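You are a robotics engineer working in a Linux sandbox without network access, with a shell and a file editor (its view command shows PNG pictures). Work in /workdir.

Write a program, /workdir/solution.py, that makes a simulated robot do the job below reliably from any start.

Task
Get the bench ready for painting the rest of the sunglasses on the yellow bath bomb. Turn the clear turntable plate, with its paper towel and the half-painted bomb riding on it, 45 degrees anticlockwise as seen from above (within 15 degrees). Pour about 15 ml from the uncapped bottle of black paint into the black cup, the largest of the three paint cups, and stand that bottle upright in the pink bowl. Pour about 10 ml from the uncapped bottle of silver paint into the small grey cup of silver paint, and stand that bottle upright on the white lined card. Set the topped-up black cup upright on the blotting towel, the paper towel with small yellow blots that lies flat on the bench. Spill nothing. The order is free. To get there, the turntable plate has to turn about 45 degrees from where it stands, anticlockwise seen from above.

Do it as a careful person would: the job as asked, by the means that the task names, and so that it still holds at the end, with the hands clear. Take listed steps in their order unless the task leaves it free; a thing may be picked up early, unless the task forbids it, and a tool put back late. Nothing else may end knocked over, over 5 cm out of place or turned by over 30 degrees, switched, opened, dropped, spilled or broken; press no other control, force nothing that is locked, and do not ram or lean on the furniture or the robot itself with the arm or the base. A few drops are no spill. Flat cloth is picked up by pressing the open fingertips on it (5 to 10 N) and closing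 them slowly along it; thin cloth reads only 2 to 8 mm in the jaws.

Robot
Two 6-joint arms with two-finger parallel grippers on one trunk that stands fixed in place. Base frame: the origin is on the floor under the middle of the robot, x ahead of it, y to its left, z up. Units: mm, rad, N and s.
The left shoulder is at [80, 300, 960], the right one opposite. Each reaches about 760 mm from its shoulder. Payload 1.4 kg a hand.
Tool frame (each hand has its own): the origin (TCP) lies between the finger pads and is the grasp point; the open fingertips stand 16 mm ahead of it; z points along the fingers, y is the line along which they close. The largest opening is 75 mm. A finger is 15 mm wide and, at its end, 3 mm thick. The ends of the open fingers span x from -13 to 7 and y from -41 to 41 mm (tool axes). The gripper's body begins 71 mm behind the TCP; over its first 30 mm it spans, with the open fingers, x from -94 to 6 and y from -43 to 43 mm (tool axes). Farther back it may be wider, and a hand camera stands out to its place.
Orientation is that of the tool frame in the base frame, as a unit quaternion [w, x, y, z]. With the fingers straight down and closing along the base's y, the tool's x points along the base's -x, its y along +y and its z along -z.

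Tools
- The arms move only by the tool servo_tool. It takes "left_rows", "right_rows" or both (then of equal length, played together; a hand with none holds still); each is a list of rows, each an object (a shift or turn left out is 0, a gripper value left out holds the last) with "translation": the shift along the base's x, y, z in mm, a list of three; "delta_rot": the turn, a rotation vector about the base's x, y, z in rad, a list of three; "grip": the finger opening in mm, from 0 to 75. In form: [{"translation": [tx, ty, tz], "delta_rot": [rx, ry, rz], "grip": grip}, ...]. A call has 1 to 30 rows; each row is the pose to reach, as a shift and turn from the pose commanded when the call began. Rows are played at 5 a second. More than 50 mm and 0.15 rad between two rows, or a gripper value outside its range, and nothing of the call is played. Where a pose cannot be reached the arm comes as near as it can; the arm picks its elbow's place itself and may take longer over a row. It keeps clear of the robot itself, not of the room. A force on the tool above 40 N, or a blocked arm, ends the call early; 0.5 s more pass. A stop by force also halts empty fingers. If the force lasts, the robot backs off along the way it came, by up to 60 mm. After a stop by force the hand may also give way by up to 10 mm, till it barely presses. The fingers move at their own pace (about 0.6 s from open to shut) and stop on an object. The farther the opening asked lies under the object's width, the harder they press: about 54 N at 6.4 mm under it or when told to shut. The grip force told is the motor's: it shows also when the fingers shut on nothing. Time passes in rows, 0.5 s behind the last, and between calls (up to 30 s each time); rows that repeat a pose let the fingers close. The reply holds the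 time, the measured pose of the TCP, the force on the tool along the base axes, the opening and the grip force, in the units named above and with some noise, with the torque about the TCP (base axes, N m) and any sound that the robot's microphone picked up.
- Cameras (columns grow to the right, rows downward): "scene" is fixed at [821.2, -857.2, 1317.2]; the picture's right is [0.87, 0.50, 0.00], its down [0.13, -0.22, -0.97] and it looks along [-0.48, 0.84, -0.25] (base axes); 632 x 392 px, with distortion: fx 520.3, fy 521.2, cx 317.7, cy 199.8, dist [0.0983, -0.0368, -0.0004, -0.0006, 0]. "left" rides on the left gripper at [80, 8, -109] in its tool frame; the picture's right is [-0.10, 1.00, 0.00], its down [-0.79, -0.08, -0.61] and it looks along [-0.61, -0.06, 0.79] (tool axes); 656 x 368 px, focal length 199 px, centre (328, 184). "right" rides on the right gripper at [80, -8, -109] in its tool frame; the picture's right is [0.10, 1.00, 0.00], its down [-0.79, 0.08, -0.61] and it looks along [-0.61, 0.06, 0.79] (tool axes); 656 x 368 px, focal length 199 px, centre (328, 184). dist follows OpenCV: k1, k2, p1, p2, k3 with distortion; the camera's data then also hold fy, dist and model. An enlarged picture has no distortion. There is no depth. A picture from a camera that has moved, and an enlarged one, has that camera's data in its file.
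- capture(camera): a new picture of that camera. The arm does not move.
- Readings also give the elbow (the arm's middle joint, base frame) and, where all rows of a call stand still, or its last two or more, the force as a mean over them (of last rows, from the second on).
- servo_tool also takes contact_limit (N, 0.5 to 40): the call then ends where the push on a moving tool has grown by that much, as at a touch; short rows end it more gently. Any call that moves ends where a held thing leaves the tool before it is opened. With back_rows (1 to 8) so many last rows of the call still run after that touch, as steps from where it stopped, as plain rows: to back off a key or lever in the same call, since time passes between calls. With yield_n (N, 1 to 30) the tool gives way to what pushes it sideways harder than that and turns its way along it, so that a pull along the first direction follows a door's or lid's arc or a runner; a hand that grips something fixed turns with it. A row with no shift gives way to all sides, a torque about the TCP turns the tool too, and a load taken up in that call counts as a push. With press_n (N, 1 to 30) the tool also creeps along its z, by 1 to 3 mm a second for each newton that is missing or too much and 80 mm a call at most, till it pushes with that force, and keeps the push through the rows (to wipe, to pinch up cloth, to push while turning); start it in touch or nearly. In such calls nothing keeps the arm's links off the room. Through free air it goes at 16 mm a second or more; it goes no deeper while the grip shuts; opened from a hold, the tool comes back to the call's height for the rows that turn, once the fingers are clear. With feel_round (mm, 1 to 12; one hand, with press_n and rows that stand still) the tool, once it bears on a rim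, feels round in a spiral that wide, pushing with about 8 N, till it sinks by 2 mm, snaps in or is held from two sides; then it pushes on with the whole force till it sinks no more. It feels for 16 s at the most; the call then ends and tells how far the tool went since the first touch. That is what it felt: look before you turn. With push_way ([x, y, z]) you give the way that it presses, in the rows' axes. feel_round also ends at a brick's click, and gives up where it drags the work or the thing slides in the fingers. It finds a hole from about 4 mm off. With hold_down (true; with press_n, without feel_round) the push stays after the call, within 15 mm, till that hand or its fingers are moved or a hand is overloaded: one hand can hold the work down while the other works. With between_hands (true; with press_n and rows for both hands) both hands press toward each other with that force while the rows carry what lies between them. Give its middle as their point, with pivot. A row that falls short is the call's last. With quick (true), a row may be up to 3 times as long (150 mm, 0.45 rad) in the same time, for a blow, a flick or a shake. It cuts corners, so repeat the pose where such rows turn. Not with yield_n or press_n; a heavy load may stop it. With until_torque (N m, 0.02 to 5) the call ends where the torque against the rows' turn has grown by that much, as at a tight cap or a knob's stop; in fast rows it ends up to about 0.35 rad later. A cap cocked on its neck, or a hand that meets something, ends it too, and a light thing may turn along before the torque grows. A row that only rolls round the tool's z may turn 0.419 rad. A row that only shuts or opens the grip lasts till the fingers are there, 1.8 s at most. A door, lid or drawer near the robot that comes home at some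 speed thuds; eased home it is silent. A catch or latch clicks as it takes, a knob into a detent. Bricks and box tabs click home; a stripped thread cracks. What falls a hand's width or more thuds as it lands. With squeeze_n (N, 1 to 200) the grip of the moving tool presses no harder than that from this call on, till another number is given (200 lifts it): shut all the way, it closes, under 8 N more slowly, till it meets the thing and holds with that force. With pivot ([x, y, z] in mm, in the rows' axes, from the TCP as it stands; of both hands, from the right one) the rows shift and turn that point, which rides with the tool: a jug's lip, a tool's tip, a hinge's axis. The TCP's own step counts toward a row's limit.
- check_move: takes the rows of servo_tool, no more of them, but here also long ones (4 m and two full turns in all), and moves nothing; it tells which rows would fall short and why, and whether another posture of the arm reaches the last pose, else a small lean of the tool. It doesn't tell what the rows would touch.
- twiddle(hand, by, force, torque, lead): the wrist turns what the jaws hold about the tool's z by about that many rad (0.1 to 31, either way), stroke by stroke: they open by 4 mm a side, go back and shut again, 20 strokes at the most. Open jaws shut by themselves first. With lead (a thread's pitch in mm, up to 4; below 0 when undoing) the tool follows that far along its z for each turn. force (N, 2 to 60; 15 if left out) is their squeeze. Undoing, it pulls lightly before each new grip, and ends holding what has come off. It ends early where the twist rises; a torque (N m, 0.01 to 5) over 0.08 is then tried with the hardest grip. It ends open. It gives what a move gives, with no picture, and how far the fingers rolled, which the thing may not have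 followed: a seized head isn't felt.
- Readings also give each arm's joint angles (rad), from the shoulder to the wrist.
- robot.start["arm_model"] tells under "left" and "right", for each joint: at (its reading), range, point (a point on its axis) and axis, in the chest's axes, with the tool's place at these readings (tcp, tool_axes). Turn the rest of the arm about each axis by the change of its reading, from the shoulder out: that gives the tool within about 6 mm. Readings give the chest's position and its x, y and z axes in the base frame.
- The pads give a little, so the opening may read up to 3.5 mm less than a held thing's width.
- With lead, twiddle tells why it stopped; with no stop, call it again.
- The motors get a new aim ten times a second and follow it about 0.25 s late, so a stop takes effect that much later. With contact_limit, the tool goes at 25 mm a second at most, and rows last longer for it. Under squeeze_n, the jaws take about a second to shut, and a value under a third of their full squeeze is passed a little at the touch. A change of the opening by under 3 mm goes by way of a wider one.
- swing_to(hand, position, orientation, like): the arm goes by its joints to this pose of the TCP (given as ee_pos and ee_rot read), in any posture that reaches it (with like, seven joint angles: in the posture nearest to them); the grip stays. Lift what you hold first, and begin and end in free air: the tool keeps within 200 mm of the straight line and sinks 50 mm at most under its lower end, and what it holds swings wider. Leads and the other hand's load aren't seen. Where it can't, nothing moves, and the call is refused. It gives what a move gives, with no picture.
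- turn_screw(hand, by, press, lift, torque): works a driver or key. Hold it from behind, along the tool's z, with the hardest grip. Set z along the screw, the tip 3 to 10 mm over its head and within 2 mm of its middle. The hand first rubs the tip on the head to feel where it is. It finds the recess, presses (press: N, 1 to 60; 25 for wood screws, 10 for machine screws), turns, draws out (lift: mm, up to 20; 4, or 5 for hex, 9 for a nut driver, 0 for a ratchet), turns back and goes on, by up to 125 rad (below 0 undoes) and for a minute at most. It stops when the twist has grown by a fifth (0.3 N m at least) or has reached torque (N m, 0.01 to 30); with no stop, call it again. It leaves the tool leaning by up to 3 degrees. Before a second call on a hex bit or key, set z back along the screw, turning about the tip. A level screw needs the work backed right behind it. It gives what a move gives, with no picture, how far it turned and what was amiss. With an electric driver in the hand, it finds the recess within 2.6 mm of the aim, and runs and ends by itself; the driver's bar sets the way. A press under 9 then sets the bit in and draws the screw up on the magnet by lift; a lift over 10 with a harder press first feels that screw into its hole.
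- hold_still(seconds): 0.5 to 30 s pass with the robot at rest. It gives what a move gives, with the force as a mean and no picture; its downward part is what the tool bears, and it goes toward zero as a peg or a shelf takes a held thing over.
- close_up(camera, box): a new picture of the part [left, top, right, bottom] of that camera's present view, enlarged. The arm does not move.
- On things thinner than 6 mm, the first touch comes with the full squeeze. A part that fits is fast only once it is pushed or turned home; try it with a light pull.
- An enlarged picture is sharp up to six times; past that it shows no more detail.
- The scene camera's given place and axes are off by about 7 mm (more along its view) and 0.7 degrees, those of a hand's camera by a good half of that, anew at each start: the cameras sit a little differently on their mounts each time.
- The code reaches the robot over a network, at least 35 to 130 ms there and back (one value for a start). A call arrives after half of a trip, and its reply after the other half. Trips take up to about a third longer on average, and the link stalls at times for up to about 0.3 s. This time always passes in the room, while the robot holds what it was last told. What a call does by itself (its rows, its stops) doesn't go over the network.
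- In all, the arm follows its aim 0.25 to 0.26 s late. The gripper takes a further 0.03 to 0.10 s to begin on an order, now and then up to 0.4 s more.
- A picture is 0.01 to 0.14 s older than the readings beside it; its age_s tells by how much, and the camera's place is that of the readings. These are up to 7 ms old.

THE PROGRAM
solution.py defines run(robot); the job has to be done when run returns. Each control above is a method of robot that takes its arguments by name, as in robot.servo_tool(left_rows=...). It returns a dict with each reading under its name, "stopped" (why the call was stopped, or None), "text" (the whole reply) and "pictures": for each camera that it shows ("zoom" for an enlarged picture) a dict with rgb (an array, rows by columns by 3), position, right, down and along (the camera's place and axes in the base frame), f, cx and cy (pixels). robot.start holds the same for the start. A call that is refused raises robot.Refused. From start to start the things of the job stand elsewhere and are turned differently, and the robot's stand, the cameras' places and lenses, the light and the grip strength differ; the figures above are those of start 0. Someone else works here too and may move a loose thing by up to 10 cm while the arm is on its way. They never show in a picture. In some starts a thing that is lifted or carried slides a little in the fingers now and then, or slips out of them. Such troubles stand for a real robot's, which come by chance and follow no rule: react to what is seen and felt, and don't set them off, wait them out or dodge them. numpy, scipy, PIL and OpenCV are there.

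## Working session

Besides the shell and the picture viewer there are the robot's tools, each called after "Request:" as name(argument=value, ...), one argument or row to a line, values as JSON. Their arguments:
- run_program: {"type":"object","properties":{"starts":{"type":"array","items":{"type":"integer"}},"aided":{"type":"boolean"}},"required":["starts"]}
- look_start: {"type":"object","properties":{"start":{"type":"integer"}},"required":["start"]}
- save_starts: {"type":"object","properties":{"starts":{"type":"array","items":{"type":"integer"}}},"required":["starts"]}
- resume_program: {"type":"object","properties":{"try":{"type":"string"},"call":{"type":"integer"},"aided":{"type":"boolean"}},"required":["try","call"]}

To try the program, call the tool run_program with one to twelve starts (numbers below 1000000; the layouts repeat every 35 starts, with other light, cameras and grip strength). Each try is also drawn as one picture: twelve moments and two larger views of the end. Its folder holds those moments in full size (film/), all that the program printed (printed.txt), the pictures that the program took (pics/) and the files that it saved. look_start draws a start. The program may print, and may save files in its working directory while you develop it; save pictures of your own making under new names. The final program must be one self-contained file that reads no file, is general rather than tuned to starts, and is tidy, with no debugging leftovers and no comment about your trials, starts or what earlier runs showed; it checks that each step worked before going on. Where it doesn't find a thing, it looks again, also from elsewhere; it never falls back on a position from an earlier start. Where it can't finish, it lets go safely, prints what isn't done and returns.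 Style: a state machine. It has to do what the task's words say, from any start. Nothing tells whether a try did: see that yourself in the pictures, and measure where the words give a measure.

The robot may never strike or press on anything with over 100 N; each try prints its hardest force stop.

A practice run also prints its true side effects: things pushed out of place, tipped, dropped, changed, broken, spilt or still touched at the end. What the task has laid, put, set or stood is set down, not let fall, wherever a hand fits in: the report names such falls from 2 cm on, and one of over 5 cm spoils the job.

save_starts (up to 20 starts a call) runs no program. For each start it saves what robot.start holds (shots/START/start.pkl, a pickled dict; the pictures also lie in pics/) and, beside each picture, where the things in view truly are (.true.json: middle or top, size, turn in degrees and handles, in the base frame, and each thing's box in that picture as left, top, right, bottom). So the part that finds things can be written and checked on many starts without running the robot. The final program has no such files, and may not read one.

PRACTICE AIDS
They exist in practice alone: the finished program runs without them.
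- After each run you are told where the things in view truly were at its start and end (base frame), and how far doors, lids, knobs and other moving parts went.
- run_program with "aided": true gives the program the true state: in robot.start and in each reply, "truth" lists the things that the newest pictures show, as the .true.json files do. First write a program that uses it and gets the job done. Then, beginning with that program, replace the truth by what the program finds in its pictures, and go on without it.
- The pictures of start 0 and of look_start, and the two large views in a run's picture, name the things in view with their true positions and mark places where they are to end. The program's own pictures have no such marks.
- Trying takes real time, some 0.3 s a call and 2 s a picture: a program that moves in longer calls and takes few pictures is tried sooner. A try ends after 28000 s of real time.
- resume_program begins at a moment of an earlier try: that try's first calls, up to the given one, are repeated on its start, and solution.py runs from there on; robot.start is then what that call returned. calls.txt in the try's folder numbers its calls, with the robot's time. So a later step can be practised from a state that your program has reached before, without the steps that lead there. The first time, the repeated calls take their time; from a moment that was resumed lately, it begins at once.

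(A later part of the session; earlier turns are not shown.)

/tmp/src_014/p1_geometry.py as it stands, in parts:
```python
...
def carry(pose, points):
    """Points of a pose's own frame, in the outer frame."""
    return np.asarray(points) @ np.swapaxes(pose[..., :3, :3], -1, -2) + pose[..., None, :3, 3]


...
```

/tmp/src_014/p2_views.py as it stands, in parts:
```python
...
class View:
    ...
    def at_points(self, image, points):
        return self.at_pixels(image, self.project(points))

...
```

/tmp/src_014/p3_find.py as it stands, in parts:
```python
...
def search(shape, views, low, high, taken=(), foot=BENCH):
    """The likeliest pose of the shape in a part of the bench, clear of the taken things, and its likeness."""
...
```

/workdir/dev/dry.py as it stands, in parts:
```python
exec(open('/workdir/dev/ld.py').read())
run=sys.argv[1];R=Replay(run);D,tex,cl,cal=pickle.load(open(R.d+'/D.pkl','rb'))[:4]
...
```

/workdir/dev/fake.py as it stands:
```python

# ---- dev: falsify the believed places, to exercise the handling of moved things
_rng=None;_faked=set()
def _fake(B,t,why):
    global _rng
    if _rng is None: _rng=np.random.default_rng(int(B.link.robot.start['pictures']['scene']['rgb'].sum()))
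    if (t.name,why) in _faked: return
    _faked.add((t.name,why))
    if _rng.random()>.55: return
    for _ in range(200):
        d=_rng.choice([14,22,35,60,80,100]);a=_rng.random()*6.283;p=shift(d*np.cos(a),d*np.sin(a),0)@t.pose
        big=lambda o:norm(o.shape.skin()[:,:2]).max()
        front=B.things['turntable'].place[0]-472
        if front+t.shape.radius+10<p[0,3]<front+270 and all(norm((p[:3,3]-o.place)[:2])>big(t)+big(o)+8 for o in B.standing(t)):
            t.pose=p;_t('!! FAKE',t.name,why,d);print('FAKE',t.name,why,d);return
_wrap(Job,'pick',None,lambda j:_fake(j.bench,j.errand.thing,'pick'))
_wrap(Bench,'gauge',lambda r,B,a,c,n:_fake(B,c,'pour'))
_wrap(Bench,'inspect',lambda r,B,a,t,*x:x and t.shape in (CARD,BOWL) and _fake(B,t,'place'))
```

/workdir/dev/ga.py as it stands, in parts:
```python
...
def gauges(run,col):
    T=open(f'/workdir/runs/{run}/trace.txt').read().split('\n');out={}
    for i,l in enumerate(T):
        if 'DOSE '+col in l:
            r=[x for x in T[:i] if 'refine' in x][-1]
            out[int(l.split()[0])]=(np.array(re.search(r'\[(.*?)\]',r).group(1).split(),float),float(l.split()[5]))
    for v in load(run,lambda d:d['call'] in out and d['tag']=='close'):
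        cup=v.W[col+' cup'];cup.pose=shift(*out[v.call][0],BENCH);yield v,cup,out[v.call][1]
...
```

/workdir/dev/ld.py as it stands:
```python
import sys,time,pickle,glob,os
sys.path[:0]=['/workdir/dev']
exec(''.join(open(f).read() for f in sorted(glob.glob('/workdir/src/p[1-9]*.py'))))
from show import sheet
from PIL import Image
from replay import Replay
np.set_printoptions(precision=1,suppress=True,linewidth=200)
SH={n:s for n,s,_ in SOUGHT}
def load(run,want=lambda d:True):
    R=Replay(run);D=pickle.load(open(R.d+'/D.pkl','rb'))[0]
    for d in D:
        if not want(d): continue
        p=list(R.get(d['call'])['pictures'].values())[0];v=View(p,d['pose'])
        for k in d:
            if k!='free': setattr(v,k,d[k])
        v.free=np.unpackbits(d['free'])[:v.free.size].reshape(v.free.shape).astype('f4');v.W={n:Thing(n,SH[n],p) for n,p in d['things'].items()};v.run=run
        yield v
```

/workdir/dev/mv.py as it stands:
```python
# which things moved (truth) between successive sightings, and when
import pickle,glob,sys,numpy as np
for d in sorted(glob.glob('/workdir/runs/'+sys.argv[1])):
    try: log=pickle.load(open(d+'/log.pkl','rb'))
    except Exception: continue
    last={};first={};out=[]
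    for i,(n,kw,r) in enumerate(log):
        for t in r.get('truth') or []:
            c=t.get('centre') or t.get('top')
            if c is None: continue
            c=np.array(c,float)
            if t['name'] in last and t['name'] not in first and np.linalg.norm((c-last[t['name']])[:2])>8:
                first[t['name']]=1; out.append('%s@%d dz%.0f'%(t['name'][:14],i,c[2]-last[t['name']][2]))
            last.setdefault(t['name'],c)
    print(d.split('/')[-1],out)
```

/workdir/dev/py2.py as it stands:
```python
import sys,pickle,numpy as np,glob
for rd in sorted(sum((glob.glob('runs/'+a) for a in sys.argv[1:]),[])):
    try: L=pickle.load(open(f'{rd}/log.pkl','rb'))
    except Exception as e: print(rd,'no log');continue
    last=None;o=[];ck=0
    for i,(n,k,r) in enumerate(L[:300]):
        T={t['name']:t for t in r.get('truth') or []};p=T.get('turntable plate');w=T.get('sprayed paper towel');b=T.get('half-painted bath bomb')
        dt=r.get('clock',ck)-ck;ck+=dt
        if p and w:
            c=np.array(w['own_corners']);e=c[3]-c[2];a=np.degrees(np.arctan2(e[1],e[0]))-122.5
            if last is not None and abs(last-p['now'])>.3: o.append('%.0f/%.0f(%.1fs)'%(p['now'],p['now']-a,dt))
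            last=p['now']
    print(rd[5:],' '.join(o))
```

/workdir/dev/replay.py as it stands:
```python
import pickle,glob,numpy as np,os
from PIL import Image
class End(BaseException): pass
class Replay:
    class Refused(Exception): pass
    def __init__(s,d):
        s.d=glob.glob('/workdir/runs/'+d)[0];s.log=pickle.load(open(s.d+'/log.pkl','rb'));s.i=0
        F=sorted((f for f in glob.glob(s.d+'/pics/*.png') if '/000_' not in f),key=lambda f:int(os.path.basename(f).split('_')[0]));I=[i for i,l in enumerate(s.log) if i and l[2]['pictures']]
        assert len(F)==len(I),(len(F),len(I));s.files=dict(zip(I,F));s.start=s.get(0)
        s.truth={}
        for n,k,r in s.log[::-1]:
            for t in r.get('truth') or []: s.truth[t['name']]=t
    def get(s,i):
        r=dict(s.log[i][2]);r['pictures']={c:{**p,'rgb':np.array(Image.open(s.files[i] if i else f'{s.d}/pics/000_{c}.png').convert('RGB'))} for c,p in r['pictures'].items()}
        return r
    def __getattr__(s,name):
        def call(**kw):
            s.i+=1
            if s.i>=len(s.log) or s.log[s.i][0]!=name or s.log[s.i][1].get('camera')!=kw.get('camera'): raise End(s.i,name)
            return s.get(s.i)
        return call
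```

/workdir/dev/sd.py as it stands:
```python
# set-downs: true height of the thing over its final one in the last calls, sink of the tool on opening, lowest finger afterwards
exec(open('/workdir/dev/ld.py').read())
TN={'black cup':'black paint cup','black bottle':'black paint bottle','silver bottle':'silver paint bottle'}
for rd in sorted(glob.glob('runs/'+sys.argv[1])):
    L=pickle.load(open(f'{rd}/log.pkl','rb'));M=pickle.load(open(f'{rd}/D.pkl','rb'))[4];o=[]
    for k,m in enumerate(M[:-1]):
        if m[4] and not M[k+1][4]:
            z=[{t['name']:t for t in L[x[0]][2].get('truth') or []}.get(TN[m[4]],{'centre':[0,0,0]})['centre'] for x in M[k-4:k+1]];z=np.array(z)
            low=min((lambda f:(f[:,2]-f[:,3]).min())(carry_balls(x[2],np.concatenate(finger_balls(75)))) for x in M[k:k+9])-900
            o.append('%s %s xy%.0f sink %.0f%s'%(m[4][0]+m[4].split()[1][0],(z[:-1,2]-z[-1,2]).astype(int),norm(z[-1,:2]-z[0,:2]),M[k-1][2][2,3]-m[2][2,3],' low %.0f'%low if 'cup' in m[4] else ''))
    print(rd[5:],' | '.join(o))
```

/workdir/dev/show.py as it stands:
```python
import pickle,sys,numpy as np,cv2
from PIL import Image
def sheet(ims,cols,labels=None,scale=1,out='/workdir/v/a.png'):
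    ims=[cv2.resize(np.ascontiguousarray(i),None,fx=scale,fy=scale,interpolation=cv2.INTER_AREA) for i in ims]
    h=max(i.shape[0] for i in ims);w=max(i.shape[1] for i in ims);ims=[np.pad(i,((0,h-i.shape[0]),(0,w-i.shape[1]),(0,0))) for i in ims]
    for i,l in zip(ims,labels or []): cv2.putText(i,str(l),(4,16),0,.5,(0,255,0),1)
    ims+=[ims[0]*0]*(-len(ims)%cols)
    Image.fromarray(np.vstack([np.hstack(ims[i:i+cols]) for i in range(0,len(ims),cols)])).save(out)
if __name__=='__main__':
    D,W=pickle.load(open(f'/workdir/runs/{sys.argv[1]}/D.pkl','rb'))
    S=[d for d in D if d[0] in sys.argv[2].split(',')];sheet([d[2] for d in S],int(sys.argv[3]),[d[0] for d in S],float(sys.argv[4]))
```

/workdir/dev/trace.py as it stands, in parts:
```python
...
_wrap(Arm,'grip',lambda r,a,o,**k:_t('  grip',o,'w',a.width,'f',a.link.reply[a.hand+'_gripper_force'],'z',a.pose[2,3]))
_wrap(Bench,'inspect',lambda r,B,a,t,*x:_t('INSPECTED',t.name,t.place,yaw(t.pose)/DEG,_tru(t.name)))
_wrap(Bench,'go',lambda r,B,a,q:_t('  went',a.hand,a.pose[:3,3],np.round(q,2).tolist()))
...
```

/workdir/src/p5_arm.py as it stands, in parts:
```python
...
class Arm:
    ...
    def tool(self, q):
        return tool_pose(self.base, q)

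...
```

Request:
run_program(
  starts=[34,37,32,59,35,36,38,39,41,45],
  aided=true,
)

```text
start 34: the program ran to its end; ended at 442 s after 299 calls; force stops 0; side effects: none; picture: runs/015_start34/film.png
truly, at the start (base frame, mm): turntable plate middle [822.0, 21.0, 916.0], turned to 0.0 degrees (shut 0.0, open 360.0); black paint bottle middle [573.0, 181.0, 951.0], turned -5.0 degrees; black paint cup middle [498.0, 135.0, 918.0], turned -6.0 degrees; pink weighing bowl middle [406.0, 294.0, 926.0], turned 15.0 degrees; silver paint bottle middle [529.0, -131.0, 951.0], turned 109.0 degrees; silver paint cup middle [532.0, 21.0, 914.0], turned -93.0 degrees; batch card middle [399.0, -73.0, 901.0], turned 135.0 degrees; blotting paper towel middle [769.0, 199.0, 900.0], its own corners [[655.0, 275.0, 900.0], [655.0, 125.0, 900.0], [883.0, 124.0, 900.0], [883.0, 274.0, 900.0]], 100% lying open; lid middle [550.0, -270.0, 907.0], turned -90.0 degrees; lid middle [550.0, 410.0, 907.0], turned -90.0 degrees; blue mould plunger middle [690.0, -395.0, 932.0], turned -90.0 degrees; blue mould sleeve middle [750.0, -290.0, 937.0], turned -90.0 degrees
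truly, at the end (base frame, mm): turntable plate middle [822.0, 21.0, 916.0], turned to 49.9 degrees (shut 0.0, open 360.0); black paint bottle middle [409.0, 294.0, 958.0], turned -45.0 degrees; black paint cup middle [691.0, 237.0, 919.0], turned -16.0 degrees; pink weighing bowl middle [406.0, 294.0, 926.0], turned 15.0 degrees; silver paint bottle middle [411.0, -83.0, 954.0], turned 134.0 degrees; silver paint cup middle [532.0, 21.0, 914.0], turned -93.0 degrees; batch card middle [400.0, -73.0, 901.0], turned 135.0 degrees; blotting paper towel middle [769.0, 199.0, 900.0], its own corners [[655.0, 275.0, 900.0], [655.0, 125.0, 900.0], [883.0, 124.0, 900.0], [883.0, 274.0, 900.0]], 100% lying open; lid middle [550.0, -270.0, 907.0], turned -90.0 degrees; lid middle [550.0, 410.0, 907.0], turned -90.0 degrees
truly, parts that move: turntable plate turns from 0 (shut) to 360 (open) degrees: 0 at the start, 0 to 49.9 on the way, 49.9 at the end; kitchen scale tare button slides from 0 (shut) to 2 (open) mm: -0 at the start, -0 to -0 on the way, -0 at the end
PICK: the silver bottle has slid in the fingers
FAKE silver cup pour 22
POUR: there is no room to pour into the silver cup
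PUT_BACK: the silver cup does not show where it was
dose 8.6 85.2; FAKE card place 14
FAKE black bottle pick 22
PICK: the black bottle does not show before the fingers
FAKE black cup pour 14
dose 11.5 86.7; dose 14.6 88.0; FAKE black cup pick 22
PICK: the black cup does not show before the fingers
The bench is ready for painting.
clock 440.3 pics 122
real s 1210 cpu 68

start 37: the program ran to its end; ended at 468 s after 306 calls; force stops 0; side effects: none; picture: runs/015_start37/film.png
truly, at the start (base frame, mm): turntable plate middle [772.0, -29.0, 916.0], turned to 0.0 degrees (shut 0.0, open 360.0); black paint bottle middle [549.0, 286.0, 951.0], turned 48.0 degrees; black paint cup middle [499.0, 50.0, 918.0], turned 88.0 degrees; pink weighing bowl middle [396.0, 184.0, 926.0], turned -20.0 degrees; silver paint bottle middle [522.0, -216.0, 951.0], turned 4.0 degrees; silver paint cup middle [410.0, 35.0, 914.0], turned -50.0 degrees; batch card middle [421.0, -123.0, 901.0], turned -86.0 degrees; blotting paper towel middle [719.0, 149.0, 900.0], its own corners [[605.0, 225.0, 900.0], [605.0, 75.0, 900.0], [833.0, 74.0, 900.0], [833.0, 224.0, 900.0]], 100% lying open; lid middle [500.0, 360.0, 907.0], turned -90.0 degrees; lid middle [500.0, -320.0, 907.0], turned -90.0 degrees; stirring stick middle [670.0, 265.0, 901.0], turned -12.0 degrees; blue mould plunger middle [640.0, -445.0, 932.0], turned -90.0 degrees; unpainted bath bomb middle [670.0, 485.0, 935.0], turned -145.0 degrees; mint green paintbrush middle [637.0, 55.0, 904.0], turned -12.0 degrees
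truly, at the end (base frame, mm): turntable plate middle [772.0, -29.0, 916.0], turned to 43.2 degrees (shut 0.0, open 360.0); black paint bottle middle [399.0, 184.0, 958.0], turned 89.0 degrees; black paint cup middle [676.0, 149.0, 919.0], turned 147.0 degrees; pink weighing bowl middle [396.0, 184.0, 926.0], turned -19.0 degrees; silver paint bottle middle [426.0, -109.0, 954.0], turned 75.0 degrees; silver paint cup middle [410.0, 35.0, 914.0], turned -50.0 degrees; batch card middle [422.0, -122.0, 901.0], turned -86.0 degrees; blotting paper towel middle [719.0, 149.0, 900.0], its own corners [[605.0, 225.0, 900.0], [605.0, 75.0, 900.0], [833.0, 74.0, 900.0], [833.0, 224.0, 900.0]], 100% lying open; lid middle [500.0, -320.0, 907.0], turned -90.0 degrees; lid middle [500.0, 360.0, 907.0], turned -90.0 degrees
truly, parts that move: turntable plate turns from 0 (shut) to 360 (open) degrees: 0 at the start, 0 to 43.2 on the way, 43.2 at the end
FAKE silver bottle pick 60
PICK: the silver bottle does not show where it was
FAKE silver cup pour 35
POUR: the silver cup does not show where it was
dose 4.8 85.1; dose 12.9 86.5; FAKE card place 14
FAKE black bottle pick 60
PICK: the black bottle does not show before the fingers
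dose 12.4 86.4; dose 14.4 87.4; The bench is ready for painting.
clock 467.0 pics 127
real s 1254 cpu 69

start 32: the program ran to its end; ended at 457 s after 314 calls; force stops 0; side effects: none; picture: runs/015_start32/film.png
truly, at the start (base frame, mm): turntable plate middle [772.0, -29.0, 916.0], turned to 0.0 degrees (shut 0.0, open 360.0); black paint bottle middle [509.0, 215.0, 951.0], turned 3.0 degrees; black paint cup middle [450.0, 74.0, 918.0], turned 28.0 degrees; pink weighing bowl middle [364.0, 199.0, 926.0], turned -84.0 degrees; silver paint bottle middle [517.0, -257.0, 951.0], turned 165.0 degrees; silver paint cup middle [546.0, -130.0, 914.0], turned 18.0 degrees; batch card middle [387.0, -103.0, 901.0], turned 10.0 degrees; blotting paper towel middle [719.0, 149.0, 900.0], its own corners [[605.0, 225.0, 900.0], [605.0, 75.0, 900.0], [833.0, 74.0, 900.0], [833.0, 224.0, 900.0]], 100% lying open; lid middle [500.0, 360.0, 907.0], turned -90.0 degrees; lid middle [500.0, -320.0, 907.0], turned -90.0 degrees; stirring stick middle [670.0, 265.0, 901.0], turned -12.0 degrees; blue mould plunger middle [640.0, -445.0, 932.0], turned -90.0 degrees; unpainted bath bomb middle [670.0, 485.0, 935.0], turned -145.0 degrees; mint green paintbrush middle [637.0, 55.0, 904.0], turned -12.0 degrees
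truly, at the end (base frame, mm): turntable plate middle [773.0, -29.0, 916.0], turned to 48.0 degrees (shut 0.0, open 360.0); black paint bottle middle [364.0, 197.0, 958.0], turned 62.0 degrees; black paint cup middle [665.0, 149.0, 919.0], turned -2.0 degrees; pink weighing bowl middle [364.0, 199.0, 926.0], turned -84.0 degrees; silver paint bottle middle [387.0, -101.0, 954.0], turned 135.0 degrees; silver paint cup middle [546.0, -130.0, 914.0], turned 18.0 degrees; batch card middle [389.0, -101.0, 901.0], turned 10.0 degrees; blotting paper towel middle [719.0, 149.0, 900.0], its own corners [[605.0, 225.0, 900.0], [605.0, 75.0, 900.0], [833.0, 74.0, 900.0], [833.0, 224.0, 900.0]], 100% lying open; lid middle [500.0, 360.0, 907.0], turned -90.0 degrees; lid middle [500.0, -320.0, 907.0], turned -90.0 degrees
truly, parts that move: turntable plate turns from 0 (shut) to 360 (open) degrees: 0 at the start, 0 to 48 on the way, 48 at the end
FAKE silver bottle pick 100
PICK: the silver bottle does not show before the fingers
FAKE silver cup pour 100
POUR: the silver cup does not show where it was
dose 8.0 85.1; dose 9.3 85.7; FAKE black bottle pick 22
PICK: the black bottle does not show before the fingers
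FAKE black cup pour 60
POUR: the black cup does not show where it was
dose 10.3 86.4; dose 14.2 87.8; The bench is ready for painting.
clock 455.4 pics 133
real s 1300 cpu 74

start 59: the program ran to its end; ended at 556 s after 371 calls; force stops 0; side effects: none; picture: runs/015_start59/film.png
truly, at the start (base frame, mm): turntable plate middle [772.0, -29.0, 916.0], turned to 0.0 degrees (shut 0.0, open 360.0); black paint bottle middle [484.0, 233.0, 951.0], turned -148.0 degrees; black paint cup middle [493.0, 65.0, 918.0], turned -114.0 degrees; pink weighing bowl middle [373.0, 203.0, 926.0], turned 164.0 degrees; silver paint bottle middle [519.0, -217.0, 951.0], turned 179.0 degrees; silver paint cup middle [515.0, -64.0, 914.0], turned 148.0 degrees; batch card middle [420.0, -60.0, 901.0], turned 90.0 degrees; blotting paper towel middle [719.0, 149.0, 900.0], its own corners [[605.0, 225.0, 900.0], [605.0, 75.0, 900.0], [833.0, 74.0, 900.0], [833.0, 224.0, 900.0]], 100% lying open; lid middle [500.0, 360.0, 907.0], turned -90.0 degrees; lid middle [500.0, -320.0, 907.0], turned -90.0 degrees; stirring stick middle [670.0, 265.0, 901.0], turned -12.0 degrees; blue mould plunger middle [640.0, -445.0, 932.0], turned -90.0 degrees; unpainted bath bomb middle [670.0, 485.0, 935.0], turned -145.0 degrees; mint green paintbrush middle [637.0, 55.0, 904.0], turned -12.0 degrees
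truly, at the end (base frame, mm): turntable plate middle [772.0, -29.0, 916.0], turned to 45.5 degrees (shut 0.0, open 360.0); black paint bottle middle [372.0, 202.0, 958.0], turned -98.0 degrees; black paint cup middle [668.0, 148.0, 919.0], turned -114.0 degrees; pink weighing bowl middle [373.0, 203.0, 926.0], turned 164.0 degrees; silver paint bottle middle [418.0, -61.0, 954.0], turned -161.0 degrees; silver paint cup middle [515.0, -64.0, 914.0], turned 148.0 degrees; batch card middle [420.0, -60.0, 901.0], turned 90.0 degrees; blotting paper towel middle [719.0, 149.0, 900.0], its own corners [[605.0, 225.0, 900.0], [605.0, 75.0, 900.0], [833.0, 74.0, 901.0], [833.0, 224.0, 900.0]], 100% lying open; lid middle [500.0, 360.0, 907.0], turned -90.0 degrees; lid middle [500.0, -320.0, 907.0], turned -90.0 degrees
truly, parts that move: turntable plate turns from 0 (shut) to 360 (open) degrees: 0 at the start, 0 to 45.5 on the way, 45.5 at the end; kitchen scale tare button slides from 0 (shut) to 2 (open) mm: -0 at the start, -0 to -0 on the way, -0 at the end
FAKE silver bottle pick 22
PICK: the silver bottle does not show before the fingers
FAKE silver cup pour 100
POUR: the silver cup does not show where it was
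dose 5.9 84.8; dose 8.3 85.6; dose 10.7 86.3; FAKE black bottle pick 22
PICK: the black bottle does not show before the fingers
FAKE black cup pour 14
POUR: the black cup does not show where it was
dose 12.8 86.4; dose 13.4 87.1; dose 13.9 87.6; FAKE black cup pick 60
PICK: the black cup does not show before the fingers
The bench is ready for painting.
clock 555.0 pics 158
real s 1552 cpu 82

start 35: the program ran to its end; ended at 451 s after 309 calls; force stops 0; side effects: none; picture: runs/015_start35/film.png
truly, at the start (base frame, mm): turntable plate middle [772.0, -29.0, 916.0], turned to 0.0 degrees (shut 0.0, open 360.0); black paint bottle middle [505.0, 194.0, 951.0], turned 179.0 degrees; black paint cup middle [445.0, 93.0, 918.0], turned 84.0 degrees; pink weighing bowl middle [381.0, 242.0, 926.0], turned -107.0 degrees; silver paint bottle middle [493.0, -187.0, 951.0], turned -129.0 degrees; silver paint cup middle [490.0, -26.0, 914.0], turned -169.0 degrees; batch card middle [371.0, -124.0, 901.0], turned 177.0 degrees; blotting paper towel middle [719.0, 149.0, 900.0], its own corners [[605.0, 225.0, 900.0], [605.0, 75.0, 900.0], [833.0, 74.0, 900.0], [833.0, 224.0, 900.0]], 100% lying open; lid middle [500.0, 360.0, 907.0], turned -90.0 degrees; lid middle [500.0, -320.0, 907.0], turned -90.0 degrees; stirring stick middle [670.0, 265.0, 901.0], turned -12.0 degrees; blue mould plunger middle [640.0, -445.0, 932.0], turned -90.0 degrees; unpainted bath bomb middle [670.0, 485.0, 935.0], turned -145.0 degrees; mint green paintbrush middle [637.0, 55.0, 904.0], turned -12.0 degrees
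truly, at the end (base frame, mm): turntable plate middle [774.0, -30.0, 916.0], turned to 48.5 degrees (shut 0.0, open 360.0); black paint bottle middle [383.0, 240.0, 958.0], turned -91.0 degrees; black paint cup middle [664.0, 148.0, 919.0], turned 73.0 degrees; pink weighing bowl middle [381.0, 242.0, 926.0], turned -107.0 degrees; silver paint bottle middle [372.0, -126.0, 954.0], turned -49.0 degrees; silver paint cup middle [490.0, -26.0, 914.0], turned -170.0 degrees; batch card middle [372.0, -124.0, 901.0], turned 177.0 degrees; blotting paper towel middle [719.0, 149.0, 900.0], its own corners [[605.0, 225.0, 900.0], [605.0, 75.0, 900.0], [833.0, 74.0, 900.0], [833.0, 224.0, 900.0]], 100% lying open; lid middle [500.0, -320.0, 907.0], turned -90.0 degrees; lid middle [500.0, 360.0, 907.0], turned -90.0 degrees
truly, parts that move: turntable plate turns from 0 (shut) to 360 (open) degrees: 0 at the start, 0 to 48.5 on the way, 48.5 at the end; kitchen scale tare button slides from 0 (shut) to 2 (open) mm: -0 at the start, -0 to -0 on the way, -0 at the end
FAKE silver cup pour 22
POUR: the silver cup does not show where it was
dose 7.0 84.9; dose 8.8 85.5; FAKE black cup pour 14
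dose 12.4 86.6; dose 14.1 87.5; FAKE black cup pick 22
PICK: the black cup does not show before the fingers
CHOOSE: the silver bottle does not show where it was
The bench is ready for painting.
clock 449.4 pics 126
real s 1241 cpu 69

start 36: the program ran to its end; ended at 412 s after 282 calls; force stops 0; side effects: none; picture: runs/015_start36/film.png
truly, at the start (base frame, mm): turntable plate middle [772.0, -429.0, 916.0], turned to 0.0 degrees (shut 0.0, open 360.0); black paint bottle middle [540.0, -204.0, 951.0], turned -141.0 degrees; black paint cup middle [472.0, -347.0, 918.0], turned 11.0 degrees; pink weighing bowl middle [354.0, -220.0, 926.0], turned 108.0 degrees; silver paint bottle middle [420.0, -564.0, 951.0], turned -135.0 degrees; silver paint cup middle [468.0, -467.0, 914.0], turned -44.0 degrees; batch card middle [399.0, -655.0, 901.0], turned 162.0 degrees; blotting paper towel middle [719.0, -251.0, 900.0], its own corners [[605.0, -175.0, 900.0], [605.0, -325.0, 900.0], [833.0, -326.0, 900.0], [833.0, -176.0, 900.0]], 100% lying open; round bath bomb middle [665.0, 315.0, 947.0], turned -90.0 degrees; finished bath bomb middle [665.0, 195.0, 935.0], turned -148.0 degrees; lid middle [500.0, -720.0, 907.0], turned -90.0 degrees; lid middle [500.0, -40.0, 907.0], turned -90.0 degrees; blue cleaning cloth middle [651.0, 491.0, 903.0], its own corners [[564.0, 578.0, 903.0], [564.0, 413.0, 904.0], [728.0, 410.0, 908.0], [729.0, 573.0, 903.0]], 100% lying open; mint green paintbrush middle [637.0, -345.0, 904.0], turned -12.0 degrees; unpainted bath bomb middle [670.0, 85.0, 935.0], turned -145.0 degrees
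truly, at the end (base frame, mm): turntable plate middle [772.0, -429.0, 916.0], turned to 38.5 degrees (shut 0.0, open 360.0); black paint bottle middle [352.0, -218.0, 958.0], turned -120.0 degrees; black paint cup middle [692.0, -253.0, 919.0], turned 63.0 degrees; pink weighing bowl middle [354.0, -220.0, 926.0], turned 108.0 degrees; silver paint bottle middle [400.0, -654.0, 954.0], turned -144.0 degrees; silver paint cup middle [468.0, -467.0, 914.0], turned -45.0 degrees; batch card middle [399.0, -655.0, 901.0], turned 162.0 degrees; blotting paper towel middle [719.0, -251.0, 900.0], its own corners [[605.0, -175.0, 900.0], [605.0, -325.0, 900.0], [833.0, -326.0, 900.0], [833.0, -176.0, 900.0]], 100% lying open; lid middle [500.0, -40.0, 907.0], turned -90.0 degrees; mint green paintbrush middle [637.0, -345.0, 904.0], turned -12.0 degrees; round bath bomb middle [665.0, 315.0, 947.0], turned -90.0 degrees
truly, parts that move: turntable plate turns from 0 (shut) to 360 (open) degrees: 0 at the start, 0 to 38.5 on the way, 38.5 at the end
FAKE silver cup pour 22
dose 9.8 85.2; FAKE card place 60
PLACE: the card does not show where it was
dose 10.3 86.6; dose 12.8 88.3; dose 16.0 89.1; The bench is ready for painting.
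clock 410.5 pics 115
real s 1328 cpu 65

start 38: the program ran to its end; ended at 634 s after 429 calls; force stops 0; side effects: none; picture: runs/015_start38/film.png
truly, at the start (base frame, mm): turntable plate middle [772.0, 71.0, 916.0], turned to 0.0 degrees (shut 0.0, open 360.0); black paint bottle middle [443.0, 406.0, 951.0], turned 138.0 degrees; black paint cup middle [539.0, 267.0, 918.0], turned 84.0 degrees; pink weighing bowl middle [402.0, 278.0, 926.0], turned -88.0 degrees; silver paint bottle middle [537.0, -20.0, 951.0], turned -90.0 degrees; silver paint cup middle [473.0, 79.0, 914.0], turned -49.0 degrees; batch card middle [488.0, -120.0, 901.0], turned -35.0 degrees; blotting paper towel middle [719.0, 249.0, 900.0], its own corners [[605.0, 325.0, 900.0], [605.0, 175.0, 900.0], [833.0, 174.0, 900.0], [833.0, 324.0, 900.0]], 100% lying open; lid middle [500.0, 460.0, 907.0], turned -90.0 degrees; lid middle [500.0, -220.0, 907.0], turned -90.0 degrees; mint green paintbrush middle [637.0, 155.0, 904.0], turned -12.0 degrees; stirring stick middle [670.0, 365.0, 901.0], turned -12.0 degrees; blue mould plunger middle [640.0, -345.0, 932.0], turned -90.0 degrees; teaspoon middle [655.0, -485.0, 907.0], turned -6.0 degrees
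truly, at the end (base frame, mm): turntable plate middle [772.0, 71.0, 916.0], turned to 48.7 degrees (shut 0.0, open 360.0); black paint bottle middle [407.0, 278.0, 958.0], turned 125.0 degrees; black paint cup middle [669.0, 247.0, 919.0], turned 134.0 degrees; pink weighing bowl middle [404.0, 278.0, 926.0], turned -88.0 degrees; silver paint bottle middle [491.0, -118.0, 954.0], turned -122.0 degrees; silver paint cup middle [473.0, 79.0, 914.0], turned -49.0 degrees; batch card middle [489.0, -121.0, 901.0], turned -35.0 degrees; blotting paper towel middle [719.0, 249.0, 900.0], its own corners [[605.0, 325.0, 900.0], [605.0, 175.0, 900.0], [833.0, 174.0, 901.0], [833.0, 324.0, 900.0]], 100% lying open; lid middle [500.0, -220.0, 907.0], turned -90.0 degrees; lid middle [500.0, 460.0, 907.0], turned -90.0 degrees; blue mould plunger middle [640.0, -345.0, 932.0], turned -90.0 degrees
truly, parts that move: turntable plate turns from 0 (shut) to 360 (open) degrees: 0 at the start, 0 to 48.7 on the way, 48.7 at the end; kitchen scale tare button slides from 0 (shut) to 2 (open) mm: -0 at the start, -0 to -0 on the way, -0 at the end
FAKE silver bottle pick 14
PICK: the silver bottle does not show before the fingers
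FAKE silver cup pour 22
POUR: the silver cup does not show where it was
dose 4.4 85.4; POUR: the silver bottle has slid in the fingers
dose 4.6 85.4; dose 5.3 85.6; POUR: the silver bottle has slid in the fingers
dose 5.5 85.6; POUR: there is no room to pour into the silver cup
FAKE black cup pour 22
POUR: the black cup does not show where it was
dose 10.2 86.6; dose 11.3 88.1; dose 13.9 89.3; FAKE black cup pick 35
PICK: the black cup does not show before the fingers
dose 5.0 85.6; dose 10.3 85.6; The bench is ready for painting.
clock 632.3 pics 181
real s 1669 cpu 90

start 39: the program ran to its end; ended at 488 s after 332 calls; force stops 0; side effects: none; picture: runs/015_start39/film.png
truly, at the start (base frame, mm): turntable plate middle [772.0, 71.0, 916.0], turned to 0.0 degrees (shut 0.0, open 360.0); black paint bottle middle [531.0, 375.0, 951.0], turned 123.0 degrees; black paint cup middle [540.0, 267.0, 918.0], turned -83.0 degrees; pink weighing bowl middle [358.0, 261.0, 926.0], turned -45.0 degrees; silver paint bottle middle [523.0, -110.0, 951.0], turned 83.0 degrees; silver paint cup middle [493.0, 37.0, 914.0], turned -112.0 degrees; batch card middle [399.0, -137.0, 901.0], turned -17.0 degrees; blotting paper towel middle [719.0, 249.0, 900.0], its own corners [[605.0, 325.0, 900.0], [605.0, 175.0, 900.0], [833.0, 174.0, 900.0], [833.0, 324.0, 900.0]], 100% lying open; lid middle [500.0, 460.0, 907.0], turned -90.0 degrees; lid middle [500.0, -220.0, 907.0], turned -90.0 degrees; mint green paintbrush middle [637.0, 155.0, 904.0], turned -12.0 degrees; stirring stick middle [670.0, 365.0, 901.0], turned -12.0 degrees; blue mould plunger middle [640.0, -345.0, 932.0], turned -90.0 degrees
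truly, at the end (base frame, mm): turntable plate middle [772.0, 71.0, 916.0], turned to 46.8 degrees (shut 0.0, open 360.0); black paint bottle middle [357.0, 257.0, 958.0], turned 162.0 degrees; black paint cup middle [692.0, 249.0, 919.0], turned -63.0 degrees; pink weighing bowl middle [358.0, 261.0, 926.0], turned -45.0 degrees; silver paint bottle middle [400.0, -135.0, 954.0], turned 72.0 degrees; silver paint cup middle [493.0, 37.0, 914.0], turned -112.0 degrees; batch card middle [400.0, -136.0, 901.0], turned -17.0 degrees; blotting paper towel middle [719.0, 249.0, 900.0], its own corners [[605.0, 324.0, 900.0], [605.0, 174.0, 900.0], [833.0, 174.0, 901.0], [833.0, 324.0, 900.0]], 100% lying open; lid middle [500.0, -220.0, 907.0], turned -90.0 degrees; lid middle [500.0, 460.0, 907.0], turned -90.0 degrees; blue mould plunger middle [640.0, -345.0, 932.0], turned -90.0 degrees
truly, parts that move: turntable plate turns from 0 (shut) to 360 (open) degrees: 0 at the start, 0 to 46.8 on the way, 46.8 at the end; kitchen scale tare button slides from 0 (shut) to 2 (open) mm: -0 at the start, -0 to -0 on the way, -0 at the end
FAKE silver bottle pick 14
PICK: the silver bottle does not show before the fingers
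FAKE silver cup pour 35
POUR: the silver cup does not show where it was
dose 6.5 85.2; dose 10.9 86.1; dose 9.8 86.4; dose 12.6 87.6; dose 15.1 88.1; FAKE pink bowl place 100
PLACE: the pink bowl does not show where it was
The bench is ready for painting.
clock 487.3 pics 134
real s 1403 cpu 73

start 41: the program ran to its end; ended at 535 s after 374 calls; force stops 0; side effects: none; picture: runs/015_start41/film.png
truly, at the start (base frame, mm): turntable plate middle [772.0, -29.0, 916.0], turned to 0.0 degrees (shut 0.0, open 360.0); black paint bottle middle [541.0, 210.0, 951.0], turned 103.0 degrees; black paint cup middle [439.0, 82.0, 918.0], turned 127.0 degrees; pink weighing bowl middle [430.0, 223.0, 926.0], turned -64.0 degrees; silver paint bottle middle [457.0, -65.0, 951.0], turned -111.0 degrees; silver paint cup middle [520.0, -30.0, 914.0], turned -90.0 degrees; batch card middle [352.0, -164.0, 901.0], turned -156.0 degrees; blotting paper towel middle [719.0, 149.0, 900.0], its own corners [[605.0, 225.0, 900.0], [605.0, 75.0, 900.0], [833.0, 74.0, 900.0], [833.0, 224.0, 900.0]], 100% lying open; lid middle [500.0, 360.0, 907.0], turned -90.0 degrees; lid middle [500.0, -320.0, 907.0], turned -90.0 degrees; stirring stick middle [670.0, 265.0, 901.0], turned -12.0 degrees; blue mould plunger middle [640.0, -445.0, 932.0], turned -90.0 degrees; unpainted bath bomb middle [670.0, 485.0, 935.0], turned -145.0 degrees; mint green paintbrush middle [637.0, 55.0, 904.0], turned -12.0 degrees
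truly, at the end (base frame, mm): turntable plate middle [773.0, -29.0, 916.0], turned to 50.4 degrees (shut 0.0, open 360.0); black paint bottle middle [423.0, 222.0, 958.0], turned 165.0 degrees; black paint cup middle [678.0, 145.0, 919.0], turned 133.0 degrees; pink weighing bowl middle [430.0, 223.0, 926.0], turned -64.0 degrees; silver paint bottle middle [366.0, -165.0, 954.0], turned -66.0 degrees; silver paint cup middle [520.0, -30.0, 914.0], turned -90.0 degrees; batch card middle [353.0, -164.0, 901.0], turned -156.0 degrees; blotting paper towel middle [719.0, 149.0, 900.0], its own corners [[605.0, 225.0, 900.0], [605.0, 75.0, 900.0], [833.0, 74.0, 900.0], [833.0, 224.0, 900.0]], 100% lying open; lid middle [500.0, -320.0, 907.0], turned -90.0 degrees; lid middle [500.0, 360.0, 907.0], turned -90.0 degrees
truly, parts that move: turntable plate turns from 0 (shut) to 360 (open) degrees: 0 at the start, 0 to 50.4 on the way, 50.4 at the end
CHOOSE: the other lid does not show where it was
FAKE silver bottle pick 14
PICK: the silver bottle does not show before the fingers
POUR: the silver bottle has slid in the fingers
POUR: there is no room to pour into the silver cup
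dose 5.9 84.7; dose 10.1 85.6; FAKE card place 14
dose 11.6 86.3; dose 13.4 87.5; dose 15.2 88.0; FAKE pink bowl place 14
CHOOSE: the silver bottle does not show where it was
The bench is ready for painting.
clock 534.0 pics 157
real s 1476 cpu 83

start 45: the program ran to its end; ended at 443 s after 296 calls; force stops 0; side effects: none; picture: runs/015_start45/film.png
truly, at the start (base frame, mm): turntable plate middle [822.0, 21.0, 916.0], turned to 0.0 degrees (shut 0.0, open 360.0); black paint bottle middle [495.0, 366.0, 951.0], turned 47.0 degrees; black paint cup middle [563.0, 209.0, 918.0], turned 8.0 degrees; pink weighing bowl middle [407.0, 233.0, 926.0], turned -151.0 degrees; silver paint bottle middle [520.0, -190.0, 951.0], turned 111.0 degrees; silver paint cup middle [425.0, 25.0, 914.0], turned 101.0 degrees; batch card middle [481.0, -114.0, 901.0], turned 174.0 degrees; blotting paper towel middle [769.0, 199.0, 900.0], its own corners [[655.0, 275.0, 900.0], [655.0, 125.0, 900.0], [883.0, 124.0, 900.0], [883.0, 274.0, 900.0]], 100% lying open; lid middle [550.0, -270.0, 907.0], turned -90.0 degrees; lid middle [550.0, 410.0, 907.0], turned -90.0 degrees; blue mould plunger middle [690.0, -395.0, 932.0], turned -90.0 degrees; stirring stick middle [720.0, 315.0, 901.0], turned -12.0 degrees; blue mould sleeve middle [750.0, -290.0, 937.0], turned -90.0 degrees
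truly, at the end (base frame, mm): turntable plate middle [822.0, 21.0, 916.0], turned to 51.8 degrees (shut 0.0, open 360.0); black paint bottle middle [409.0, 233.0, 958.0], turned 16.0 degrees; black paint cup middle [690.0, 197.0, 919.0], turned 57.0 degrees; pink weighing bowl middle [407.0, 233.0, 926.0], turned -151.0 degrees; silver paint bottle middle [480.0, -114.0, 954.0], turned 171.0 degrees; silver paint cup middle [425.0, 25.0, 914.0], turned 101.0 degrees; batch card middle [481.0, -114.0, 901.0], turned 174.0 degrees; blotting paper towel middle [769.0, 199.0, 900.0], its own corners [[655.0, 275.0, 900.0], [655.0, 125.0, 900.0], [883.0, 124.0, 901.0], [883.0, 274.0, 900.0]], 100% lying open; lid middle [550.0, -270.0, 907.0], turned -90.0 degrees; lid middle [550.0, 410.0, 907.0], turned -90.0 degrees
truly, parts that move: turntable plate turns from 0 (shut) to 360 (open) degrees: 0 at the start, 0 to 52.2 on the way, 51.8 at the end; kitchen scale tare button slides from 0 (shut) to 2 (open) mm: -0 at the start, -0 to -0 on the way, -0 at the end
FAKE silver cup pour 22
POUR: the silver cup does not show where it was
dose 6.1 85.0; dose 10.9 85.8; FAKE card place 35
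PLACE: the card does not show where it was
dose 14.0 86.4; FAKE black cup pick 60
PICK: the black cup does not show before the fingers
The bench is ready for painting.
clock 441.6 pics 124
real s 1281 cpu 66
```

```bash
cd /workdir
OMP_NUM_THREADS=1 python3 dev/mv.py '01[45]*' | grep -o "'[a-z ]*@[0-9]* dz0'" | sed 's/@[0-9]*//' | sort | uniq -c; OMP_NUM_THREADS=1 python3 dev/sd.py '015*' | cut -c1-250; OMP_NUM_THREADS=1 python3 dev/py2.py '015*' | cut -c1-200; grep -h "move 30" runs/015*/trace.txt
cat > dev/po3.py <<'EOF'
import glob,numpy as np
np.set_printoptions(precision=2,suppress=True)
for col in ('silver','black'):
    F=[];S=[];T3=[]
    for rd in sorted(glob.glob('/workdir/runs/01[3-9]*')+glob.glob('/workdir/runs/02*')):
        try: T=open(rd+'/trace.txt').read().split('\n')
        except Exception: continue
        if any('slid' in l or 'no room' in l for l in T if 'bottle' in l or 'pour' in l): continue
        d=[(float(l.split()[5]),float(l.split()[7])) for l in T if 'DOSE '+col in l];d=[x for x in d if x[0]>0.5]
        d=[x for i,x in enumerate(d) if i==0 or x[1]!=d[i-1][1]]
        if d: F.append(d[0])
        if len(d)>1: S.append(d[0]+d[1])
        for a,b in zip(d[1:],d[2:4]): T3.append(a+b)
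    F,S,T3=map(np.array,(F,S,T3));print(col,'first',len(F),F.mean(0),F.std(0),np.polyfit(F[:,1]-F[:,1].mean(),F[:,0],1),F[:,0].min(),F[:,0].max())
    for n,A in (('second',S),('third+',T3)):
        m=A.mean(0);X=np.c_[np.ones(len(A)),A[:,[0,1,3]]-m[[0,1,3]]];c=np.linalg.lstsq(X,A[:,2],rcond=None)[0];print(' ',n,len(A),'mean V1,t1,V2,t2',m,'coef 1,V1,t1,t2',c,'res',np.std(A[:,2]-X@c))
        print('   ',' '.join('%.1f+%.1f°>%.1f'%(a[0],a[3]-a[1],a[2]) for a in A[np.argsort(A[:,0])]))
EOF
python3 dev/po3.py
```

```text
      1 'blotting paper dz0'
      2 'brown paint cu dz0'
     22 'empty portion  dz0'
     22 'lid dz0'
      1 'round bath bom dz0'
     12 'sprayed paper  dz0'
015_start32 sb [73 17  7  0] xy4 sink 2 | bb [19 13  8  1] xy2 sink 1 | bc [11  4  4  0] xy1 sink -1 low 12
015_start34 sb [20 13  6  0] xy1 sink 1 | bb [74 18  8  1] xy5 sink 1 | bc [ 6 10  5  1] xy2 sink 0 low 11
015_start35 sb [72 17  7  0] xy4 sink 0 | bb [14  9  3  1] xy2 sink -0 | bc [15 10  5  0] xy2 sink 0 low 10
015_start36 sb [20 14  8  0] xy1 sink 2 | bb [69 18  8  1] xy6 sink 0 | bc [17 12  7  0] xy5 sink 1 low 10
015_start37 sb [72 17  7  0] xy7 sink 2 | bb [13  8  3  1] xy2 sink 2 | bc [17 13  9  1] xy3 sink 0 low 11
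015_start38 sb [19 10  6  1] xy4 sink 0 | bb [8 2 1 1] xy6 sink 4 | bc [13 14  8  0] xy2 sink -0 low 9 | sb [16  7  0  0] xy6 sink 1
015_start39 sb [17  8  2  0] xy1 sink 1 | bb [18 13  8  1] xy1 sink 1 | bc [10  8  1  0] xy2 sink -0 low 10
015_start41 sb [21 14  9  1] xy4 sink 1 | sb [74 17  7  0] xy2 sink 1 | bb [74 19 10  3] xy11 sink 0 | bc [10  9  0  0] xy5 sink 0 low 8
015_start45 sb [18  8  2  0] xy1 sink 1 | bb [74 18  8  1] xy3 sink 1 | bc [5 9 4 0] xy2 sink 0 low 12
015_start59 sb [18  5  6  0] xy1 sink -0 | bb [75 20  8  1] xy3 sink 3 | bc [32 19  7  1] xy3 sink 0 low 12
015_start32 48/0(5.0s)
015_start34 50/0(5.6s)
015_start35 48/-0(5.0s)
015_start36 38/0(4.3s) 38/-0(1.5s)
015_start37 42/0(4.9s) 43/1(1.7s)
015_start38 48/0(4.5s) 49/0(2.1s)
015_start39 47/0(4.4s)
015_start41 50/0(4.7s)
015_start45 52/1(5.3s) 52/0(2.1s)
015_start59 46/-0(4.8s)
45 72.3   move 30 [-0.6 -0.7  1.   0.1  0.2 -0.1] sag [ 0  1 -6  4  1  3]
47 80.2   move 30 [ 0.4  1.9 -0.9 -0.2 -0.1  0.4] sag [  3  -4   8 -11   0  -2]
48 78.4   move 30 [-0.2  0.4 -2.6 -0.2  0.6  0.2] sag [ 3  3 -9  2 -4  5]
47 74.8   move 30 [ 4.7  1.7  6.7 -0.3 -1.3  0.3] sag [  1  -1  -3 -14   2   0]
47 78.6   move 30 [ 0.6  0.7  6.  -0.  -0.6  0.1] sag [ 3 -4  0 -4 -5  3]
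49 78.4   move 30 [ 0.9  0.2  0.5 -0.  -0.  -0.1] sag [  1   3 -11   7  -2   0]
47 75.6   move 30 [-0.2 -1.4  3.7 -0.2 -0.3 -0.2] sag [ 1 -3  0 -2  0  1]
49 77.3   move 30 [-0.1  0.5 -2.4 -0.   0.5  0.3] sag [ 2  4 -7  3 -2  1]
46 78.2   move 30 [0.6 1.7 0.6 0.1 0.2 0.6] sag [ 2 -1 -3  3  3  3]
46 75.2   move 30 [ 0.3  0.9  4.5 -0.1 -0.3  0.1] sag [ 0 -5  0 -2 -2  1]
silver first 24 [ 6.83 84.94] [1.48 0.14] [2.12 6.83] 3.4 9.8
  second 21 mean V1,t1,V2,t2 [ 6.45 84.92  9.33 85.78] coef 1,V1,t1,t2 [9.33 0.55 3.13 3.06] res 1.3877147339240792
    3.4+1.3°>8.7 4.8+1.4°>12.9 5.0+1.1°>6.8 5.4+1.6°>10.0 5.6+0.6°>7.8 5.9+0.8°>8.3 5.9+0.9°>7.0 6.1+0.8°>10.9 6.3+1.0°>12.7 6.4+0.6°>9.9 6.5+1.0°>10.9 6.6+1.0°>9.1 6.8+0.6°>10.9 7.0+0.7°>8.8 7.2+0.5°>7.2 7.3+1.0°>8.8 7.4+0.8°>11.5 7.5+0.5°>7.7 8.0+0.6°>9.3 8.2+0.5°>8.3 8.2+0.5°>8.3
  third+ 10 mean V1,t1,V2,t2 [ 7.64 85.58  9.23 85.96] coef 1,V1,t1,t2 [9.23 0.36 0.31 1.52] res 0.8708060156179216
    6.8+0.5°>9.8 7.0+0.0°>10.1 7.2+0.2°>7.7 7.3+-0.1°>8.8 7.7+0.7°>9.4 7.7+0.6°>9.8 7.8+0.3°>7.3 8.3+0.7°>10.7 8.3+0.5°>9.5 8.3+0.4°>9.2
black first 24 [10.87 86.29] [1.47 0.16] [ 2.38 10.87] 7.33 13.99
  second 23 mean V1,t1,V2,t2 [10.73 86.28 12.81 87.36] coef 1,V1,t1,t2 [12.81  0.36  0.24  1.11] res 0.6678276557819217
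    7.3+1.3°>11.4 7.5+0.1°>10.7 9.6+1.5°>12.9 9.8+1.2°>12.6 9.8+1.3°>13.5 10.2+1.3°>13.7 10.3+1.3°>12.1 10.3+1.4°>14.2 10.3+1.7°>12.8 10.4+1.3°>13.7 10.6+1.0°>12.6 10.8+1.3°>12.6 10.9+1.0°>11.8 11.1+1.2°>12.2 11.2+0.9°>12.3 11.5+0.8°>12.1 11.5+1.0°>13.9 11.7+0.8°>12.2 11.7+1.0°>12.4 12.4+0.9°>14.1 12.4+1.0°>14.4 12.5+0.8°>12.9 12.8+0.7°>13.4
  third+ 22 mean V1,t1,V2,t2 [12.41 87.4  13.84 87.93] coef 1,V1,t1,t2 [13.84  0.88 -0.76  2.32] res 0.652391386621964
    10.7+1.2°>11.6 11.4+0.1°>11.6 11.6+0.0°>11.8 11.6+0.6°>12.7 11.8+0.6°>14.2 12.1+0.9°>15.5 12.1+0.7°>13.2 12.2+0.9°>14.8 12.2+0.2°>13.3 12.3+0.5°>13.2 12.4+0.5°>13.9 12.6+0.8°>13.2 12.6+0.5°>15.0 12.6+0.6°>15.1 12.8+0.8°>16.0 12.9+0.5°>13.8 12.9+0.5°>14.0 13.2+-0.0°>13.4 13.2+0.5°>14.8 13.2+0.4°>15.9 13.3+0.4°>13.5 13.4+0.5°>13.9
```

```bash
cd /workdir; cat > dev/bl.py <<'EOF'
# bl.py colour run... : near wall of the bottle, unwrapped, in the last inspect close-up
exec(open('/workdir/dev/ld.py').read())
import re
col=sys.argv[1];ims=[];lab=[]
for run in sys.argv[2:]:
    T=open(f'/workdir/runs/{run}/trace.txt').read().split('\n')
    l=[x for x in T if 'INSPECTED '+col+' bottle' in x][-1];call=int(l.split()[0]);p=np.array(re.search(r'\[(.*?)\]',l).group(1).split(),float)
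    ml=float([x for x in T if 'DOSE '+col in x][-1].split()[5])
    for v in load(run,lambda d:d['call']==call and d['tag']=='close'):
        e=v.eye-p;H=np.arange(52,-4,-0.125);a=np.arctan2(e[1],e[0])+np.linspace(-1.4,1.4,130)
        P=p+np.stack(np.broadcast_arrays(18.3*np.cos(a),18.3*np.sin(a),H[:,None]),-1)
        im=(255*(v.at_points(v.rgb,P)/255.)**.7).astype('u1')
        for z in range(0,55,5): y=int((52-z)*8);im[y,:8]=(255,0,0);cv2.putText(im,str(z),(10,y+4),0,.35,(255,0,0))
        im[int((52-45.5+ml/.995)*8),50:80:2]=(0,255,0)
        ims.append(im);lab.append('%s %.1f'%(run[9:],ml))
sheet(ims,min(len(ims),11),lab,1.0)
EOF
OMP_NUM_THREADS=1 python3 dev/bl.py silver 015_start34 015_start35 014_start29 015_start32 015_start36 015_start41 015_start59 015_start39 015_start45 014_start37 015_start37
```

```text
(no output)
```

View /workdir/v/a.png

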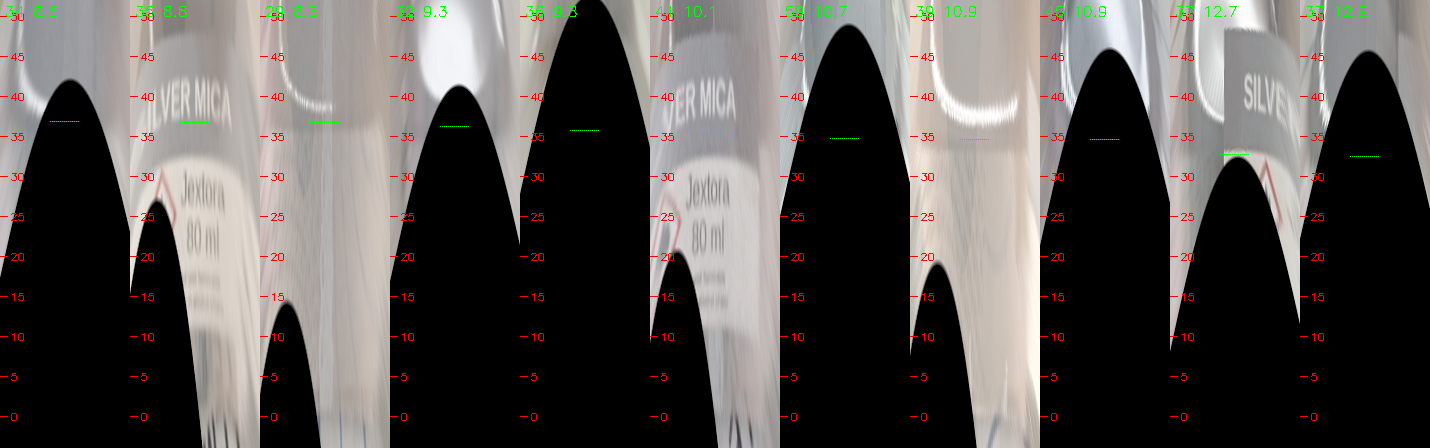

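```bash
cd /workdir; cat > dev/bl.py <<'EOF'
# bl.py colour run... : near wall of the held bottle, unwrapped, before and after pouring; green = expected from the cup gauge
exec(open('/workdir/dev/ld.py').read())
col=sys.argv[1];ims=[[],[]];lab=[]
for run in sys.argv[2:]:
    T=open(f'/workdir/runs/{run}/trace.txt').read().split('\n')
    ml=float([x for x in T if 'DOSE '+col in x][-1].split()[5])
    D=[d for d in pickle.load(open(f'/workdir/runs/{run}/D.pkl','rb'))[0] if d['tag']=='view' and d['load']==col+' bottle']
    for k,v in enumerate(load(run,lambda d:d['call'] in (D[1]['call'],D[-1]['call']))):
        held=v.tool@v.hold;e=(np.linalg.inv(held)@v.pose)[:3,3];H=np.arange(54,20,-0.1);a=np.arctan2(e[1],e[0])+np.linspace(-1.3,1.3,130)
        P=carry(held,np.stack(np.broadcast_arrays(18.3*np.cos(a),18.3*np.sin(a),H[:,None]),-1))
        im=v.at_points(v.rgb,P).astype('f4');im=(255*np.clip((im-np.percentile(im,2))/np.ptp(np.percentile(im,[2,98])),0,1)**.8).astype('u1')
        for z in range(25,55,5): y=int((54-z)*10);im[y,:8]=(255,0,0);cv2.putText(im,str(z),(10,y+4),0,.35,(255,0,0))
        im[int((54-45.5+k*ml/.995)*10),50:80:2]=(0,255,0)
        ims[k].append(im)
    lab.append('%s %.1f'%(run[9:],ml))
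sheet(ims[0]+ims[1],len(lab),lab*2,1.0)
EOF
OMP_NUM_THREADS=1 python3 dev/bl.py silver 015_start34 015_start35 014_start29 015_start32 015_start36 014_start30 015_start59 015_start39 015_start45 014_start37 015_start37
```

```text
(no output)
```

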